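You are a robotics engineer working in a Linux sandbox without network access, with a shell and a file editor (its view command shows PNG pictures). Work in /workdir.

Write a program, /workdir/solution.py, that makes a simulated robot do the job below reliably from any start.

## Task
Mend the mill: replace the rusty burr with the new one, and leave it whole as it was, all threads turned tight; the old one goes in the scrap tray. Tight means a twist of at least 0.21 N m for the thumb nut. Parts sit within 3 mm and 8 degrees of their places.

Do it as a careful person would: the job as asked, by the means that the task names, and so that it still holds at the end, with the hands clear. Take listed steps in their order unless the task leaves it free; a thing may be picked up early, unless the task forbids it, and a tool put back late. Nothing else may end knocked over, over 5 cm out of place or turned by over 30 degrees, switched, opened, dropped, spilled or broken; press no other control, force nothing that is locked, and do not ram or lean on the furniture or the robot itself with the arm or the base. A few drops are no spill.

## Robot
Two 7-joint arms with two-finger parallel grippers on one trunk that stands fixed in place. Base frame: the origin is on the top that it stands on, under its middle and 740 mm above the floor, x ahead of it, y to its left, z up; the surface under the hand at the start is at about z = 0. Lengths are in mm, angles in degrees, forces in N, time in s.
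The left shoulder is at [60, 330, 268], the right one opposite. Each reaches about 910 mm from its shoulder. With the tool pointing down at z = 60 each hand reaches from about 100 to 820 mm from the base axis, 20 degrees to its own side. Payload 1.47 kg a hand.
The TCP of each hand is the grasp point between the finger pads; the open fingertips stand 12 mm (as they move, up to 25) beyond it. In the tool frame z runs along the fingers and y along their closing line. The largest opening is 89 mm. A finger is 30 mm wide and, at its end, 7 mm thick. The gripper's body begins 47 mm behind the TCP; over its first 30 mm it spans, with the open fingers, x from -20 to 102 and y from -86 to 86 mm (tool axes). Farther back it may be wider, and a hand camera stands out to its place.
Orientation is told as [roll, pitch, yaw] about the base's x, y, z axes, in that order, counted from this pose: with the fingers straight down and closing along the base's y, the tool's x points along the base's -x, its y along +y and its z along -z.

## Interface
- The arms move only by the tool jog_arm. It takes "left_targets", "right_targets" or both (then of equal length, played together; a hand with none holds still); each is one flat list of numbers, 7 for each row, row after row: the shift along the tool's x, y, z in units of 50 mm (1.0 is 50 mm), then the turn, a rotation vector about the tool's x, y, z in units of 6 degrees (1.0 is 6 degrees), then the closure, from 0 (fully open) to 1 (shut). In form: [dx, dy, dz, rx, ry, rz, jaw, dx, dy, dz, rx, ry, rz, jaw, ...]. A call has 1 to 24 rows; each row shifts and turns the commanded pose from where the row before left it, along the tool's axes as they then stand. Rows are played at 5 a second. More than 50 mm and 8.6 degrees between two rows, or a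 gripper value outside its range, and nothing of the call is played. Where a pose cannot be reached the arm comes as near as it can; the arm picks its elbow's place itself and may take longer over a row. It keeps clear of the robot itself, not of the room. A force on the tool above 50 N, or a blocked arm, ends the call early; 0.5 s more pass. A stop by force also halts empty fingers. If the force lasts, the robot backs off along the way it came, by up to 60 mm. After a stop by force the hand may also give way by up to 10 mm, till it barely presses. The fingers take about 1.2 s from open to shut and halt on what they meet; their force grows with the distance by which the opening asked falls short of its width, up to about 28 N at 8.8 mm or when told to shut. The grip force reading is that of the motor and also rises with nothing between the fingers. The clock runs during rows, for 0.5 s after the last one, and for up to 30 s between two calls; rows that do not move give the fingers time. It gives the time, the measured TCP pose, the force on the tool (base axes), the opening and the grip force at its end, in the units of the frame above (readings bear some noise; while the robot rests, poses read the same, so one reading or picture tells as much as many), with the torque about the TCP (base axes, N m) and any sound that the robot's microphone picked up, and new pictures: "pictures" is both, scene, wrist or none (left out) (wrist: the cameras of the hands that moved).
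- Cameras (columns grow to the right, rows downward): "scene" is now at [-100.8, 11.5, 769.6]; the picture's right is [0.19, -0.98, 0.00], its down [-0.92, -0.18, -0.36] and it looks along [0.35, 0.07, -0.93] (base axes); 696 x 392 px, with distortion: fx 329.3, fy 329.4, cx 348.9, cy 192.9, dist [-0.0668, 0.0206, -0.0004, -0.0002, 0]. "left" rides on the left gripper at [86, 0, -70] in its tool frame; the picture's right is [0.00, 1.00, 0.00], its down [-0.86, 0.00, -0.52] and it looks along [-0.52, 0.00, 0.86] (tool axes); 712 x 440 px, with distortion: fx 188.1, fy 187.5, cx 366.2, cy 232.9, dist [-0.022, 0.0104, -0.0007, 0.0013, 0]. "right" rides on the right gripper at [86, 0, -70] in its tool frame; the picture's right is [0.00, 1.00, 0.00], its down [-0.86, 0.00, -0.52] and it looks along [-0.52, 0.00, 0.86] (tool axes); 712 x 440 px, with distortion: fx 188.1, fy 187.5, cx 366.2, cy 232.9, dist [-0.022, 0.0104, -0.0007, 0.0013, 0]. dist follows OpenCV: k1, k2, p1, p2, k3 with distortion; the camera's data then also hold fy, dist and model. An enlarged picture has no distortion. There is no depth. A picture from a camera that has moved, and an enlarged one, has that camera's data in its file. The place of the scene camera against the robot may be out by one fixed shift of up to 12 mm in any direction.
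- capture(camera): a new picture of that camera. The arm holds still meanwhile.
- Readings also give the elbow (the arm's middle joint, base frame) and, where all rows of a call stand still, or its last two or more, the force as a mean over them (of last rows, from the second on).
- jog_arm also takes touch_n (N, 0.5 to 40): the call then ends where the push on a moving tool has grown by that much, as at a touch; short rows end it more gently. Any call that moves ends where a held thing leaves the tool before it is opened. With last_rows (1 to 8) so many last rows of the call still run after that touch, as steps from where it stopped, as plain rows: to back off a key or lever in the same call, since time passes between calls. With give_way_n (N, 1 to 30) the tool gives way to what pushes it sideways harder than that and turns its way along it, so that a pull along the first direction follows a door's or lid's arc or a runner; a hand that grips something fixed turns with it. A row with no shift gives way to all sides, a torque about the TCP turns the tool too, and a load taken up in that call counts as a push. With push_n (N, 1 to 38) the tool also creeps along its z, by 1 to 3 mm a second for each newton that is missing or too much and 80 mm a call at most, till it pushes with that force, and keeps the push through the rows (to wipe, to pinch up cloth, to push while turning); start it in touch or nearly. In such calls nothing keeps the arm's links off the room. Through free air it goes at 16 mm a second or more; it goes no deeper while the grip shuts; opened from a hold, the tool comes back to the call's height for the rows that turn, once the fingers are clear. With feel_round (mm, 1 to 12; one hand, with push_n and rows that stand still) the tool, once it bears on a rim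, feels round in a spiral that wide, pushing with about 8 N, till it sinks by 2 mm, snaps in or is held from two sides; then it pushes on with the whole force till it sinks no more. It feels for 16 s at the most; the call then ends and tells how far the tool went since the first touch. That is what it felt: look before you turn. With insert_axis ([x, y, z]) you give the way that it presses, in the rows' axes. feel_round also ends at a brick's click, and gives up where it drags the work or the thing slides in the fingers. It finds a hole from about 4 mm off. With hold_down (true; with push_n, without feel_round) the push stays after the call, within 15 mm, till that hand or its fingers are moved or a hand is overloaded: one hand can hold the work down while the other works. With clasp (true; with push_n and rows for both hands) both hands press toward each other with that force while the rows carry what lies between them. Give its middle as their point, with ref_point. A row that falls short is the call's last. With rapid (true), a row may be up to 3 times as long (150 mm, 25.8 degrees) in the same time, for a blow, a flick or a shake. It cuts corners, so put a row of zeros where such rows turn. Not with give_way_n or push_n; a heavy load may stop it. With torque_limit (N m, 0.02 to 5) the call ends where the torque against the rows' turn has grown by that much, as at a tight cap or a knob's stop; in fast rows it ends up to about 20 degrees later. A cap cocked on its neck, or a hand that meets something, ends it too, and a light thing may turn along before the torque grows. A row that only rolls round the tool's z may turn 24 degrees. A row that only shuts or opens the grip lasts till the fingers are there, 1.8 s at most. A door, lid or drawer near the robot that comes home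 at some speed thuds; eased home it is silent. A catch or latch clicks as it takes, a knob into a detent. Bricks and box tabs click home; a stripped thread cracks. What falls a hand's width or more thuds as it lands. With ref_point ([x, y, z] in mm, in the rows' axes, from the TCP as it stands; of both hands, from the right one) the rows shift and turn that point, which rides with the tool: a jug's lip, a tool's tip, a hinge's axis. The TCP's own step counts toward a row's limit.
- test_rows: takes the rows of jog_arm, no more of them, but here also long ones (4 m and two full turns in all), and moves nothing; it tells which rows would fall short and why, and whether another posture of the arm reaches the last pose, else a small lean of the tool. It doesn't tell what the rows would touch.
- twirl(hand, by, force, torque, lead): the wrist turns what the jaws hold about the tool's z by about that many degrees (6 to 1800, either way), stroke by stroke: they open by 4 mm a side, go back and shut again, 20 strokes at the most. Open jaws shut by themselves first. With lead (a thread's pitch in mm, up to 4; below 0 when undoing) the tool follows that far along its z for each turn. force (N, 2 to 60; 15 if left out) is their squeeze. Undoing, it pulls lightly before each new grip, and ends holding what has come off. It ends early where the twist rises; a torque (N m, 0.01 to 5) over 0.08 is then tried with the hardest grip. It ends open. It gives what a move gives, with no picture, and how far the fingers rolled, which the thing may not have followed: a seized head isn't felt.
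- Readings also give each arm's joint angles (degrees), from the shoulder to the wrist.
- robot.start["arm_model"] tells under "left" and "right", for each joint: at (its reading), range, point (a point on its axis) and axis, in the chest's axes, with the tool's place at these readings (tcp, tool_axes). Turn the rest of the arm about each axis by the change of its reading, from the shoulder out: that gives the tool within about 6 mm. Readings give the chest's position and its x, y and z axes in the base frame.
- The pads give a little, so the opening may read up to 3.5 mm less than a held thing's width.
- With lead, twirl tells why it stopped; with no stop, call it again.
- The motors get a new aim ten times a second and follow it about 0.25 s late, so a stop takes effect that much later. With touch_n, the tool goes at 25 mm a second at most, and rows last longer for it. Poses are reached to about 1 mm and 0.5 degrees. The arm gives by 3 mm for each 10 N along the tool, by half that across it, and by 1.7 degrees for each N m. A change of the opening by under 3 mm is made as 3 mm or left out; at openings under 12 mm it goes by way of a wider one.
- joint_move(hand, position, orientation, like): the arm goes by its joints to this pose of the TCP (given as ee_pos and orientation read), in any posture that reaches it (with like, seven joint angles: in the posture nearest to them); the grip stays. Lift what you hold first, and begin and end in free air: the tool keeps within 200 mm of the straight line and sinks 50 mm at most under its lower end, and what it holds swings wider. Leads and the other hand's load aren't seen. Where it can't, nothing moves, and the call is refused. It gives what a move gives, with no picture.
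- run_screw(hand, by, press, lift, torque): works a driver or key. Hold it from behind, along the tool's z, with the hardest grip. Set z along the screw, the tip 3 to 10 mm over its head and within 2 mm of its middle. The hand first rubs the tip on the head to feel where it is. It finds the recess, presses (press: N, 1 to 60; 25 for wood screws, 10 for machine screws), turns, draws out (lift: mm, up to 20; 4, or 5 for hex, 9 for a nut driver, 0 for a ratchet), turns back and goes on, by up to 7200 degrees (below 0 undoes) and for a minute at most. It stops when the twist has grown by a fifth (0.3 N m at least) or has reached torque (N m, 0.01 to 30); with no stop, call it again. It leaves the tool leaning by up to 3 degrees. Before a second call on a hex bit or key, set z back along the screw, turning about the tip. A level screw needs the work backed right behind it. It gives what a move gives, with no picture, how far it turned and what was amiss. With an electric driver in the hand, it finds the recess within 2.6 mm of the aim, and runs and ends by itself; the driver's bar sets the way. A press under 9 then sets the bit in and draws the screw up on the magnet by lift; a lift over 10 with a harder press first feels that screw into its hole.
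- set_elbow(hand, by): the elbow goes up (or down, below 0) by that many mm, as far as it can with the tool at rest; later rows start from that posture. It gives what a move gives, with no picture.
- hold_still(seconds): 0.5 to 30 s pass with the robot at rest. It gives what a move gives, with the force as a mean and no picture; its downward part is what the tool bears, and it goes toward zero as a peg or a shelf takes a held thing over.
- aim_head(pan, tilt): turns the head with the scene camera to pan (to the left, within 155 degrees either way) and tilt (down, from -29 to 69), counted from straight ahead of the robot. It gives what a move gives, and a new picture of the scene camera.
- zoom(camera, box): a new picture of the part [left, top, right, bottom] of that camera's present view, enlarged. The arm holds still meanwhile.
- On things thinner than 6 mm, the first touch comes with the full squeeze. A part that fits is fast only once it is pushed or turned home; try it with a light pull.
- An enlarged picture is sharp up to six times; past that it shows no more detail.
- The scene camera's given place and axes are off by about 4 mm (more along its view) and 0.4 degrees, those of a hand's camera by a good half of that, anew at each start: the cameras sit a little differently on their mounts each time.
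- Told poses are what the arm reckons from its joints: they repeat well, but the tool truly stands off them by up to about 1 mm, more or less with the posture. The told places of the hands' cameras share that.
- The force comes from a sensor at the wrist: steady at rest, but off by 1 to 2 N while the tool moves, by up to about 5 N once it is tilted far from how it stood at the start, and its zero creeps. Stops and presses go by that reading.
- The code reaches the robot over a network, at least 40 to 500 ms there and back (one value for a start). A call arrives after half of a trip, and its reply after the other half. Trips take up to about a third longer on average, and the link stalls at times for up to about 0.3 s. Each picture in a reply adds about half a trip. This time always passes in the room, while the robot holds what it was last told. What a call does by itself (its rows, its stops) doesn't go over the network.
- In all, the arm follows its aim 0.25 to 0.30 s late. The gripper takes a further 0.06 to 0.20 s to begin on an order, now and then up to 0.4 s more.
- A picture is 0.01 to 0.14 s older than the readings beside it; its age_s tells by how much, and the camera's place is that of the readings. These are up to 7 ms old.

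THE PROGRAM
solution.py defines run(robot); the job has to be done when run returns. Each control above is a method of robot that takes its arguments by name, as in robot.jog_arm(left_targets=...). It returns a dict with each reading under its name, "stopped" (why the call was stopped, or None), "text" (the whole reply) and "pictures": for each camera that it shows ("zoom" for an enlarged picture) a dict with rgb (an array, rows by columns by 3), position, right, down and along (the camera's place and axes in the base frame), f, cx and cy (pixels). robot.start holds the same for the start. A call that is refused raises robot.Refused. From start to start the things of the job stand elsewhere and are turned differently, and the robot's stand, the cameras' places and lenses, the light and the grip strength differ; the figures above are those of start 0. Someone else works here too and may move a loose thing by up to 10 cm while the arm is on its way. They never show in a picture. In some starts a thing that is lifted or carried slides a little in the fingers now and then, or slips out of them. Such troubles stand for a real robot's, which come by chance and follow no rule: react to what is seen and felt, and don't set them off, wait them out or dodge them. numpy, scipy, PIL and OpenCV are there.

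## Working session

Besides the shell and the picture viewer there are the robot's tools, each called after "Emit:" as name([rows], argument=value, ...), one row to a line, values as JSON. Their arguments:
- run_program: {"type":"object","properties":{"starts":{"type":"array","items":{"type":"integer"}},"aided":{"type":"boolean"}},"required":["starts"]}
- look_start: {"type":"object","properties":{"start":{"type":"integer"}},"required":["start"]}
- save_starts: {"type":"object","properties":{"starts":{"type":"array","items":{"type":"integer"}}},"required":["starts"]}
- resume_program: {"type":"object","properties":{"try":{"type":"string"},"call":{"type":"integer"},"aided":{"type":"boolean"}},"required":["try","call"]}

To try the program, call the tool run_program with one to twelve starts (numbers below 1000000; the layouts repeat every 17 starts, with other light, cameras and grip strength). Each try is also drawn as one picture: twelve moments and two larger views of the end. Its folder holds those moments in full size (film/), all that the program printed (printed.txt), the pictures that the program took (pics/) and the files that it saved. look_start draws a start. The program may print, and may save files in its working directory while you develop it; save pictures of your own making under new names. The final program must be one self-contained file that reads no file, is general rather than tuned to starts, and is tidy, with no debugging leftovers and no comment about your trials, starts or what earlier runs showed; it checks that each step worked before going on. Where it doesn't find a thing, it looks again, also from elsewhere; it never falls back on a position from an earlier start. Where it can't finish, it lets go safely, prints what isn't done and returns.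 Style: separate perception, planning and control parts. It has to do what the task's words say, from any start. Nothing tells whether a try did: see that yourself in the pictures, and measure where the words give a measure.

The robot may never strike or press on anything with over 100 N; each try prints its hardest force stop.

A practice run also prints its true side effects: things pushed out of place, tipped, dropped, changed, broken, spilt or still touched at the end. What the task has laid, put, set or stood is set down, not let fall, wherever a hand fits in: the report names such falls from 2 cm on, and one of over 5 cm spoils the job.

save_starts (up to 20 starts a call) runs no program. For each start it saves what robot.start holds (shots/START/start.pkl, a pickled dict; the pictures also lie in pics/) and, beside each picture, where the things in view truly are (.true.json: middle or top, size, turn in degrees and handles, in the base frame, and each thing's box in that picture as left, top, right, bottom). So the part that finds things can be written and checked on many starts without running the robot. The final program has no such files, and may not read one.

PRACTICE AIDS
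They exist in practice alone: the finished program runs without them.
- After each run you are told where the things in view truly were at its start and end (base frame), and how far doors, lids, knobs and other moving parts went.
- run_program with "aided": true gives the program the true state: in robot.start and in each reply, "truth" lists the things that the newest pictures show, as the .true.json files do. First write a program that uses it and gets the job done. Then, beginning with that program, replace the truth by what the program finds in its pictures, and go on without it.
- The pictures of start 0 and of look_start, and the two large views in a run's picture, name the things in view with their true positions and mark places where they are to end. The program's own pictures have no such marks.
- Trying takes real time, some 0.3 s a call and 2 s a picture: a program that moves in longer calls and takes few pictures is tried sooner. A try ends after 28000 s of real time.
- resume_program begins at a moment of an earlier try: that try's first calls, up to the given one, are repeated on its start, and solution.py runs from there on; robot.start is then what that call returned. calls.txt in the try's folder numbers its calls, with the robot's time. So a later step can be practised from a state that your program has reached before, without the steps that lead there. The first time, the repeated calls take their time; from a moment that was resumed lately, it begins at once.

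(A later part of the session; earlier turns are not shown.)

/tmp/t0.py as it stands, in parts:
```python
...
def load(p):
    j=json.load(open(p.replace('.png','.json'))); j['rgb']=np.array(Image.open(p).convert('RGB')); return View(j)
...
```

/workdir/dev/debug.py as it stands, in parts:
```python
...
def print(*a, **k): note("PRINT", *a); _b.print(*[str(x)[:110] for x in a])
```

View /tmp/ends.png

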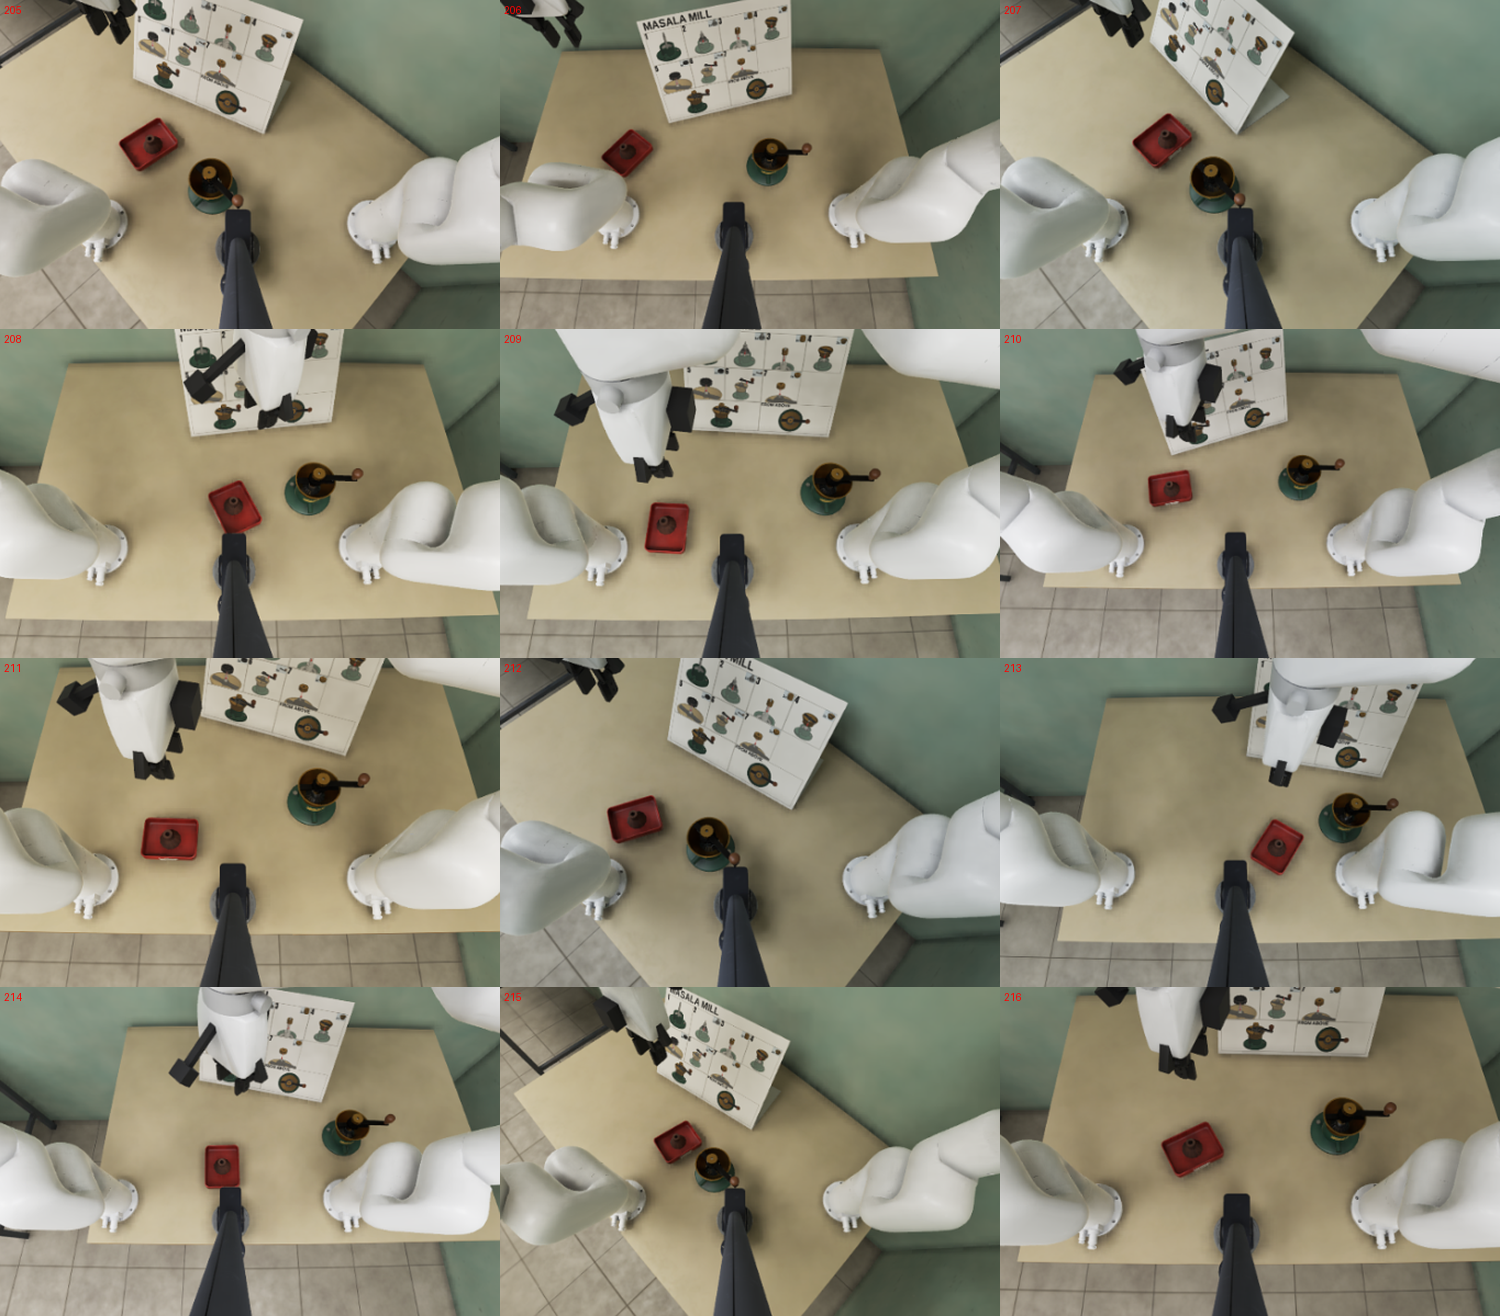

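```bash
cd /workdir && sed -n 1325,1440p solution.py; sed -n 1850,1992p solution.py; grep -n "def roll" -A22 solution.py
```

```text
        self.upright = False


# ----------------------------------------------------------------------------------------------------
# The job
# ----------------------------------------------------------------------------------------------------

ATTEMPTS = 12
TILES = [(x, y, 20) for x in (270, 480) for y in (230, -230)] + [(270, 0, 20), (250, 480, 20), (250, -480, 20)]
NUT_FREE = NUT.seat + THREAD_TURNS * THREAD_PITCH      # height of the nut's foot where its thread takes
NUT_OPENING = 38
TIGHT = 0.3             # well over the twist that is asked for
HARDEST_TWIST = 0.5


class Repair:
    def __init__(self, robot):
        self.robot = robot
        self.arms = [Arm(robot, side) for side in HANDS]
        self.arm = self.worker = self.arms[0]       # the arm in use, and the one that works on the mill
        self.balks = Counter()                      # how often an arm has found no way to a thing
        self.bench = Bench()
        self.views = [View(picture) for picture in robot.start["pictures"].values()]    # of the whole table
        self.stroke = None                          # the yaws between which the worker can turn over the nut
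        self.steps = [("find the mill, the tray and the new burr", self.survey), ("measure the mill", self.measure_mill),
                      *self.moves((NUT, CRANK, COLLAR, HOPPER, BUSH), "table"), *self.moves((OLD_BURR,), "tray"),
                      *self.moves((NEW_BURR, BUSH, HOPPER, COLLAR, CRANK), "mill"),
                      ("screw the thumb nut tight", self.fasten), ("check the tray", self.check_tray)]

    def moves(self, kinds, place):
        words = {"table": "lay the {} aside", "tray": "put the {} in the tray", "mill": "put on the {}"}[place]
        return [(words.format(kind.name), partial(self.bring, kind, place)) for kind in kinds]

    # Looking --------------------------------------------------------------------------------------

    def overviews(self):
        """Ever more enlarged pictures of the table: from the head, then from each hand at several places."""
        for arm in self.arms:
            arm.stand_upright()
        whole = View(self.robot.aim_head(pan=0, tilt=69)["pictures"]["scene"])
        self.bench.inland = inland(whole)
        yield whole
        for tile in TILES:
            yield View(self.robot.zoom(camera="scene", box=whole.box_round(tile, 185))["pictures"]["zoom"])
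        for arm in self.arms:
            for tile in TILES:
                if TABLE.lookup(self.bench.inland, tile) > 0 and distance(perch(self.bench, arm.reach, tile), tile) < 130:
                    self.go_high(arm, tile)
                    yield arm.look(tile, 185)

    def survey(self):
        """Finds the mill, the tray and the new burr, and charts the table."""
        bench, burr = self.bench, None
        bench.mill = bench.tray = None
        for count, view in enumerate(self.overviews(), 1):
            self.views.append(view)
            if view.dist is None:
                bench.mill = better(bench.mill, find_mill(view, *view.extent()))
                bench.tray = better(bench.tray, find_tray(view, *view.extent()))
                burr = better(burr, find_part(view, NEW_BURR, *view.extent()))
            if count >= 3 and bench.mill and bench.tray and burr:
                bench.parts[NEW_BURR] = Part(NEW_BURR, burr.foot, 0.0, "table")
                bench.avoided = [(*bench.mill.foot[:2], 105, 142)]
                return bench.chart(self.views)
        raise Setback("not all things are to be seen")

    def measure_mill(self):
        """Chooses the worker, and measures the spindle's place, the crank's heading and the camera's place on the hand."""
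        bench = self.bench
        arm = self.worker = max(self.arms, key=lambda arm: fitness(bench, arm.reach, self.other(arm).reach)
                                - 300 * self.balks[arm.side, NUT])
        self.go_high(arm, bench.mill.foot)
        self.views.append(arm.look())
        bench.chart(self.views)
        for twist in (0, 90, -90):
            self.go_over(arm, bench.mill.foot, NUT, twist, aside=0)
            mill = find_mill(arm.look(at_height(bench.mill.foot, 100), 120), bench.mill.foot, 50)
            if mill:
                break
        else:
            self.survey()
            raise Setback("the mill is not where it was seen")
        bench.mill = mill
        self.go_over_mill()
        self.stroke = self.free_stroke()
        views = self.sight_spindle(100, 0, lambda view: find_mill(view, mill.foot, 12))
        heading = crank_heading(views, mill.foot)
        if heading is None:
            raise Setback("the crank is not to be seen")
        mill.yaw, bench.avoided = heading, []
        bench.build_mill()
        bench.chart(self.views)
        self.reach_for(arm, bench.parts[NUT])
        self.sight_spindle(45, NUT.seat, lambda view: find_part(view, NUT, at_height(mill.foot, NUT.seat), 6))
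        bench.build_mill()

    def sight_spindle(self, radius, height, find):
        """Looks from all over the stroke at a thing on the spindle, and corrects the spindle's and the camera's place."""
        arm, mill, looks = self.worker, self.bench.mill, []
        for yaw in np.linspace(*self.stroke, 5):
            self.turn_to(yaw)
            view = arm.look(at_height(mill.foot, 112), radius)
            found = find(view)
            if found:
                looks.append((view, found.foot - (0, 0, height), arm.axes))
        if len(looks) < 3:
            raise Setback("the mill is not seen from enough sides")
        views, places, frames = zip(*looks)
        axis, shift, miss = calibrate(places, frames)
        if miss > 0.8:
            raise Setback("the looks at the mill do not agree")
        mill.foot, arm.lens_offset, arm.lens_doubt = axis, arm.lens_offset + shift, 0
        for view, axes in zip(views, frames):
            view.eye = view.eye + axes @ shift
        return views

        if arm.can_move([low, down, high, high[:4]]):
            arm.to_height(max(low[2], arm.aim[2]))
            if not arm.move(low, turn=4, touch_n=12):
                arm.move(down, step=3, touch_n=4)
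        if arm.position[2] > z + 20 or arm.aim_axes[2, 2] < -0.5:
            bench.avoided.append((*((x, y) + 110 * unit(yaw)), 10, LOOSE_HEIGHT))
            raise Setback(f"the {arm.side} hand cannot lean over here")
        self.release(part, "lost", 0)
        arm.move(high, step=15)
        arm.to_height(high[2])
        self.go_high(arm, part.foot)

    # The nut --------------------------------------------------------------------------------------

    def twist_nut(self, start, angle, press=0.0, **how):
        """Grips the nut at a yaw and turns it clockwise, following its thread. Tells whether it came up tight."""
        arm, nut = self.worker, self.bench.parts[NUT]
        arm.set_opening(NUT_OPENING)
        self.turn_to(start)
        arm.move(nut.grip_stance(arm.yaw))
        self.grip(nut)
        sink = np.clip(angle / 360 * THREAD_PITCH, nut.foot[2] - NUT_FREE - 0.5, nut.foot[2] - NUT.seat)
        tight = arm.roll(angle, sink=sink + press, **how)
        done = wrap(start - arm.yaw - angle / 2) + angle / 2
        nut.foot[2] = np.clip(nut.foot[2] - done / 360 * THREAD_PITCH, NUT.seat, NUT_FREE)
        return tight

    def unscrew(self, nut):
        arm, (low, high) = self.worker, self.stroke
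        self.reach_for(arm, nut)
        for _ in range(int(360 * (THREAD_TURNS + 4) / (high - low))):
            free = nut.foot[2] + (high - low - 60) / 360 * THREAD_PITCH >= NUT_FREE
            self.twist_nut(low, low - high)
            before = arm.position
            if free and not arm.to_height(arm.aim[2] + 4, step=1, touch_n=5):
                nut.foot += arm.position - before
                return self.take(nut)
        raise Setback("the thumb nut does not come off")

    def screw_down(self, nut):
        """Runs the nut down till the twist rises, then turns it as hard as the fingers hold."""
        low, high = self.stroke
        for _ in range(int(360 * (THREAD_TURNS + 3) / (high - low))):
            left = (nut.foot[2] - NUT.seat) / THREAD_PITCH * 360
            if self.twist_nut(high, high - low, press=0.5 * (nut.foot[2] == NUT_FREE),
                              turn=6 if left < high - low + 120 else 24, torque_limit=TIGHT):
                break
        else:
            raise Setback("the thumb nut does not come up tight")
        for _ in range(2):
            self.twist_nut((low + high) / 2 + 30, 60, turn=3, torque_limit=HARDEST_TWIST)
        self.worker.set_opening(NUT.width + FINGER_PLAY)

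    def turn_crank(self):
        """Shuts the fingers on the crank's arm where that ought to lie."""
        arm, mill = self.worker, self.bench.mill
        heading = self.bench.seat_yaw(CRANK)
        stances = np.array([[*(mill.foot[:2] + 50 * unit(heading)), CRANK.seat - 3 + FINGER_REACH, heading + turn]
                            for turn in (0, 180)])
        stance = self.travel(arm, sorted(stances, key=lambda stance: abs(arm.reach.polar(stance)[2])), NUT)
        if arm.move(stance, step=5, touch_n=4):
            raise Setback("the fingers touched something over the crank")
        arm.set_opening(0)
        arm.set_opening(NUT.width + FINGER_PLAY)

    def fasten(self):
        """Screws the nut on, and checks that it is down and that the crank points as it did."""
        arm, mill, nut = self.worker, self.bench.mill, self.bench.parts[NUT]
        if nut.place == "mill":
            self.reach_for(arm, nut)
        self.bring(NUT, "mill")
        self.screw_down(nut)
        self.go_over_mill()
        views = []
        for yaw in np.linspace(*self.stroke, 3):
            self.turn_to(yaw)
            views.append(arm.look(at_height(mill.foot, 108), 100))
        found = [find_on_spindle(view, NUT, mill.foot, 0, np.arange(NUT.seat, NUT_FREE + 1, 2)) for view in views]
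        heading = crank_heading(views, mill.foot, mill.yaw)
        if not any(found) or heading is None:
            raise Setback("the thumb nut and the crank are not to be seen")
        nut.foot[2] = max(np.median([sighting.foot[2] for sighting in found if sighting]), NUT.seat)
        if nut.foot[2] > NUT.seat + 1.2:
            self.bring(NUT, "table")
            raise Setback("the thumb nut came up tight before it was down")
        if abs(heading - mill.yaw) > 2.5:
            nut.foot[2] = NUT.seat
            self.reach_for(arm, nut)
            self.twist_nut(self.stroke[0], -min(np.ptp(self.stroke), 150), turn=6)
            arm.set_opening(NUT.width + FINGER_PLAY)
            self.turn_crank()
            raise Setback("the crank had turned")

    # The whole ------------------------------------------------------------------------------------

    def recover(self):
        """After a setback: finds out whether the hand still holds its part, and takes the hand up into free air."""
        arm, part = self.arm, self.bench.held()
        arm.rest()
        if part and self.has_slipped(part):
            here = self.held_foot(part)     # it fell a little before the hand stopped
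            part.foot = here + at_height(min(distance(here, part.foot), 30) * unit(bearing(part.foot - here)), 0)
            part.yaw, part.place, part.fell = arm.yaw - part.grip_turn, "lost", True
        if not self.bench.held():
            if arm.jaw == 1:
                arm.set_opening(arm.opening + FINGER_PLAY)
            arm.rise()

    def persist(self, steps):
        """Does steps in their order, and tries again after a setback. Those that are done leave the list."""
        setbacks = 0
        while steps and setbacks < ATTEMPTS:
            try:
                if setbacks:
                    self.recover()
                steps[0][1]()
                steps.pop(0)
                setbacks = 0
            except (Setback, self.robot.Refused) as setback:
                print("Setback:", setback)
                setbacks += 1

    def put_aside(self):
        if self.bench.held():
            self.park(self.bench.held(), self.arm)

    def let_go(self):
        """Withdraws the hand. What it could not put aside, it first lowers on to whatever is below."""
        arm, part = self.arm, self.bench.held()
        if part:
            arm.to_height(FINGER_REACH - 5, step=3, touch_n=4)
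            self.release(part, "lost", 0)
        arm.withdraw()

    def do(self):
        self.persist(self.steps)
        for last_step in (self.put_aside, self.let_go):
            self.persist([("clear away", last_step)])
        print("Not done: " + "; ".join(name for name, _ in self.steps) if self.steps else "The mill is mended.")


def run(robot):
    Repair(robot).do()
1230:    def roll(self, angle, sink=0.0, turn=24, **guards):
1231-        """Turns clockwise, as seen from above, about the fingers' axis."""
1232-        count = int(np.ceil(abs(angle) / turn))
1233-        return self.play([[0, 0, sink / count / 50, 0, 0, angle / count / 6, self.jaw] for _ in range(count)], **guards)
1234-
1235-    def set_opening(self, width):
1236-        jaw = float(np.clip(1 - width / FULL_OPENING, 0, 1))
1237-        if jaw != self.jaw:
1238-            self.jaw = jaw
1239-            self.play([[0, 0, 0, 0, 0, 0, jaw]] * 2)
1240-
1241-    def rest(self, seconds=1.0):
1242-        self.read(self.robot.hold_still(seconds=seconds))
1243-        self.aim, self.aim_axes = self.position, self.axes
1244-
1245-    def feel_in(self, force):
1246-        """Feels round on a rim till what the hand holds sinks in, and pushes that home."""
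1247-        self.play([[0, 0, 0, 0, 0, 0, self.jaw]] * 12, push_n=force, feel_round=3)
1248-
1249-    def look(self, point=None, radius=None):
1250-        """The whole picture of the hand's camera, or an enlarged one of a ball round a point.
1251-
1252-        The camera's place is reckoned from the tool's, so that what it sees is true to the fingers.
```

```bash
cd /workdir && grep -n "def play" -A32 solution.py; cp solution.py /tmp/final_solution.py; cp solution.py dev/final_073.py; md5sum solution.py runs/073_start208/solution.py
for s in $(seq 205 216); do echo "== $s"; tail -48 runs/073_start$s/calls.txt | awk '{d=$2-p; p=$2; if (NR>1 && $4=="jog_arm" && d>2.4) printf "%s(%.1f) ", $1, d; if ($4=="zoom") printf "z%s ", $1}'; echo; done
```

```text
1197:    def play(self, rows, **guards):
1198-        """Plays rows, and tells whether one of the guards ended them."""
1199-        guards = {name: limit for name, limit in guards.items() if limit}
1200-        for first in range(0, len(rows), ROWS_PER_CALL):
1201-            batch, before = rows[first:first + ROWS_PER_CALL], self.aim
1202-            reply = self.robot.jog_arm(**self.targets(batch), **guards)
1203-            self.read(reply)
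1204-            for row in batch:
1205-                self.aim = self.aim + self.aim_axes @ row[:3] * 50
1206-                self.aim_axes = self.aim_axes @ Rotation.from_rotvec(np.radians(row[3:6]) * 6).as_matrix()
1207-            short = "out of reach" in reply["text"]
1208-            if reply["stopped"] or short or "push_n" in guards:
1209-                self.aim, self.aim_axes = self.position, self.axes
1210-            elif np.linalg.norm(self.aim - before) > 15:
1211-                self.aim = (self.aim + self.position) / 2
1212-            if short:
1213-                raise Setback(f"the {self.side} arm fell short of its aim")
1214-            if reply["stopped"]:
1215-                if "asked" in reply["stopped"] or ("feel_round" in guards and "left the tool" not in reply["stopped"]):
1216-                    return True
1217-                raise Setback(reply["stopped"])
1218-        return False
1219-
1220-    def move(self, stances, step=40, turn=8, **guards):
1221-        return self.play(self.rows(stances, step, turn), **guards)
1222-
1223-    def can_move(self, stances):
1224-        rows = self.rows(stances, np.inf, 170)
1225-        return "fall short" not in self.robot.test_rows(**self.targets(rows))["text"]
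1226-
1227-    def to_height(self, z, step=30, **guards):
1228-        return self.move([*self.aim[:2], z, self.yaw], step, **guards)
1229-
f802b11f214227fdfeb12faacbbb87b1  solution.py
f802b11f214227fdfeb12faacbbb87b1  runs/073_start208/solution.py
== 205
461(5.5) 467(4.4) 472(6.3) 477(5.5) 482(4.0) z486 z489 z492 496(3.9) z499 z501 
== 206
402(6.3) 403(3.9) 405(3.1) 413(6.3) 418(6.3) z429 z432 z435 440(5.7) z443 z445 
== 207
415(5.6) 421(3.3) 426(7.2) 431(5.6) 436(4.8) z440 z443 z446 450(3.9) z453 z455 
== 208
469(2.7) 472(5.6) 473(3.9) 475(3.0) 478(2.7) 483(6.7) 488(6.3) z497 z500 z503 507(2.9) z510 z512 
== 209
423(5.4) 424(3.8) 426(2.8) 434(6.6) 439(6.7) z448 z451 z454 459(5.2) z463 z465 
== 210
455(2.8) 457(3.0) 460(5.6) 461(3.9) 463(3.0) 466(3.1) 471(7.6) 476(6.0) 481(2.6) z484 z487 z490 494(5.0) z497 z499 
== 211
383(3.0) 386(6.2) 387(3.9) 389(2.7) 392(3.4) 397(7.0) 402(6.3) z410 z413 z416 421(4.6) z425 z427 
== 212
494(5.5) 500(4.4) 505(6.8) 510(6.1) 516(4.6) z520 z523 z526 530(4.5) z533 z535 
== 213
423(2.6) 426(5.4) 427(3.8) 429(2.8) 432(2.5) 437(6.6) 442(7.1) z450 z453 z456 460(5.4) z464 z466 
== 214
389(2.9) 392(5.7) 393(4.1) 395(3.0) 398(2.6) 403(6.9) 408(6.1) z416 z419 z422 426(4.9) z430 z432 
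== 215
440(6.2) 442(2.7) 446(4.4) 451(6.6) 456(5.4) 461(4.4) z465 z468 z471 475(4.4) z478 z480 
== 216
411(2.9) 414(5.7) 415(4.0) 417(3.1) 420(2.8) 425(6.9) 430(7.7) 431(2.5) 435(2.6) z438 z441 z444 449(4.9) z453 z455 
```

```bash
cd /workdir && cat > dev/probe_tight.py <<'E'
def run(robot):
    s = robot.start
    side = min(("left", "right"), key=lambda h: s[h + "_gripper_width"])
    print("last stroke:", s["stopped"], "| Tz", s[side + "_torque"][2], "| width", s[side + "_gripper_width"])
    jog = lambda rows, **k: robot.jog_arm(**{side + "_targets": [v for r in rows for v in r]}, pictures="none", **k)
    jog([[0, 0, 0, 0, 0, 0, 1 - 38 / 88.8]] * 2)
    jog([[0, 0, 0, 0, 0, 0, 1]] * 2)
    r = robot.hold_still(seconds=1)
    yaw0, out = r[side + "_orientation"][2], []
    for _ in range(8):
        r = jog([[0, 0, 0, 0, 0, 0.25, 1]] * 2, torque_limit=0.45)
        out.append((round((yaw0 - r[side + "_orientation"][2] + 180) % 360 - 180, 1), r[side + "_torque"][2]))
        if r["stopped"] or abs(r[side + "_torque"][2]) > 0.35:
            break
    print("fresh grip (hand turned, Tz):", out, r["stopped"])
E
cp dev/probe_tight.py solution.py
```

```text
(no output)
```

Emit:
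resume_program(try="runs/073_start208", call=488)

```text
start 208: the program ran to its end; ended at 846 s after 11 calls; force stops 0; side effects: chakki nut is still touched; picture: runs/074_start208/film.png
truly, at the start (base frame, mm): new burr middle [203.0, 129.0, 20.0], turned 59.0 degrees; brass hopper middle [212.0, -200.0, 68.0], turned -90.0 degrees; notched collar middle [212.0, -200.0, 96.0], turned -90.0 degrees; mill crank middle [212.0, -245.0, 121.0], turned -90.0 degrees; thumb nut middle [212.0, -200.0, 118.0], turned -90.0 degrees; rusty burr middle [212.0, -200.0, 46.0], turned -90.0 degrees; scrap tray top [165.0, -3.0, 4.0], turned -155.0 degrees; leaflet middle [513.0, -75.0, 133.0], turned -83.0 degrees; scrap tray middle [165.0, -3.0, 13.0], turned -155.0 degrees
truly, at the end (base frame, mm): new burr middle [212.0, -200.0, 46.0], turned 7.0 degrees; brass hopper middle [439.0, -432.0, 24.0], turned -170.0 degrees; notched collar middle [213.0, -200.0, 86.0], turned -91.0 degrees; mill crank middle [210.0, -245.0, 120.0], turned -92.0 degrees; thumb nut middle [212.0, -200.0, 117.0], turned -148.0 degrees; rusty burr middle [175.0, 0.0, 24.0], turned -89.0 degrees; scrap tray top [165.0, -3.0, 4.0], turned -155.0 degrees; scrap tray middle [165.0, -3.0, 13.0], turned -155.0 degrees; leaflet middle [513.0, -75.0, 133.0], turned -83.0 degrees
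last stroke: None | Tz -0.01 | width 27.9
fresh grip (hand turned, Tz): [(2.9, -0.01), (5.9, 0.05), (8.8, -0.03), (11.8, 0.04), (14.8, 0.05), (17.8, -0.03), (20.7, 0.04), (24.0, -0.03)] None
```

Emit:
resume_program(try="runs/073_start211", call=402)

```text
start 211: the program ran to its end; ended at 670 s after 11 calls; force stops 0; side effects: chakki nut is still touched; picture: runs/075_start211/film.png
truly, at the start (base frame, mm): new burr middle [223.0, -23.0, 20.0], turned -86.0 degrees; brass bush middle [262.0, -200.0, 74.0], turned -90.0 degrees; brass hopper middle [262.0, -200.0, 68.0], turned -90.0 degrees; notched collar middle [262.0, -200.0, 96.0], turned -90.0 degrees; mill crank middle [262.0, -245.0, 121.0], turned -90.0 degrees; thumb nut middle [262.0, -200.0, 118.0], turned -90.0 degrees; rusty burr middle [262.0, -200.0, 46.0], turned -90.0 degrees; scrap tray top [159.0, 150.0, 4.0], turned -92.0 degrees; leaflet middle [561.0, -136.0, 133.0], turned -108.0 degrees
truly, at the end (base frame, mm): new burr middle [263.0, -200.0, 46.0], turned -116.0 degrees; brass bush middle [262.0, -200.0, 74.0], turned -84.0 degrees; brass hopper middle [263.0, -200.0, 68.0], turned -91.0 degrees; notched collar middle [262.0, -200.0, 96.0], turned -94.0 degrees; mill crank middle [261.0, -245.0, 121.0], turned -92.0 degrees; thumb nut middle [262.0, -200.0, 118.0], turned 111.0 degrees; rusty burr middle [161.0, 152.0, 24.0], turned -29.0 degrees; scrap tray top [159.0, 150.0, 4.0], turned -92.0 degrees; leaflet middle [561.0, -136.0, 133.0], turned -108.0 degrees; scrap tray middle [159.0, 150.0, 13.0], turned -92.0 degrees
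last stroke: None | Tz 0.22 | width 28.9
fresh grip (hand turned, Tz): [(2.4, 0.3), (5.5, 0.24), (8.5, 0.17), (11.7, 0.16), (14.6, 0.1), (17.6, 0.04), (20.4, 0.23), (23.1, 0.37)] None
```

Emit:
resume_program(try="runs/073_start205", call=477)

```text
start 205: the program ran to its end; ended at 792 s after 4 calls; force stops 0; side effects: chakki nut is still touched; picture: runs/076_start205/film.png
truly, at the start (base frame, mm): new burr middle [146.0, 200.0, 20.0], turned -38.0 degrees; brass hopper middle [150.0, 62.0, 68.0], turned -135.0 degrees; notched collar middle [150.0, 62.0, 96.0], turned -135.0 degrees; mill crank middle [118.0, 30.0, 121.0], turned -135.0 degrees; thumb nut middle [150.0, 62.0, 118.0], turned -135.0 degrees; rusty burr middle [150.0, 62.0, 46.0], turned -135.0 degrees; scrap tray top [272.0, 233.0, 4.0], turned 127.0 degrees; leaflet middle [487.0, 76.0, 133.0], turned -116.0 degrees; scrap tray middle [272.0, 233.0, 13.0], turned 127.0 degrees
truly, at the end (base frame, mm): new burr middle [150.0, 62.0, 46.0], turned 157.0 degrees; brass hopper middle [150.0, 62.0, 68.0], turned -135.0 degrees; mill crank middle [117.0, 31.0, 121.0], turned -137.0 degrees; rusty burr middle [274.0, 225.0, 24.0], turned -60.0 degrees; scrap tray top [272.0, 233.0, 4.0], turned 127.0 degrees; scrap tray middle [272.0, 233.0, 13.0], turned 127.0 degrees; leaflet middle [487.0, 76.0, 133.0], turned -116.0 degrees
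last stroke: None | Tz 0.3 | width 28.3
fresh grip (hand turned, Tz): [(0.9, -0.06)] stopped in row 2 (left hand): the torque grew by the amount asked; the commanded pose is now the measured one
```

```bash
cd /workdir && cp dev/final_073.py solution.py && md5sum solution.py && python3 - <<'E'
from PIL import Image, ImageDraw
import glob, json, numpy as np, os
mill={206:(212,-100),208:(212,-200),210:(262,-200),212:(150,62),214:(262,-350)}
rows=[]
for s,m in mill.items():
    sel=[]
    for j in sorted(glob.glob(f'runs/073_start{s}/pics/*_zoom.json')):
        d=json.load(open(j)); d=d.get('camera',d)
        p=np.array([*m,75.])-np.array(d['position'])
        z=p@np.array(d['along'])
        if z<=0: continue
        u=d['f']*(p@np.array(d['right']))/z+d['cx']; v=d['f']*(p@np.array(d['down']))/z+d['cy']
        im=Image.open(j[:-5]+'.png'); w,h=im.size
        if 0.15*w<u<0.85*w and 0.1*h<v<0.9*h and z<420:
            r=d['f']*45/z
            sel.append((os.path.basename(j)[:3],im.convert('RGB').crop((int(u-r),int(v-r),int(u+r),int(v+r))).resize((110,110))))
    rows.append((s,sel[11:]))
n=min(14,max(len(r[1]) for r in rows))
o=Image.new('RGB',(110*n,110*2*len(rows)))
for i,(s,sel) in enumerate(rows):
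    for k,(name,im) in enumerate(sel[:2*n]):
        ImageDraw.Draw(im).text((2,2),f'{s}:{name}',fill=(255,0,0)); o.paste(im,(110*(k%n),110*(2*i+k//n)))
o.save('/tmp/bush.png'); print(o.size,[len(r[1]) for r in rows])
E
```

```text
f802b11f214227fdfeb12faacbbb87b1  solution.py
(1100, 1100) [7, 10, 10, 6, 5]
```

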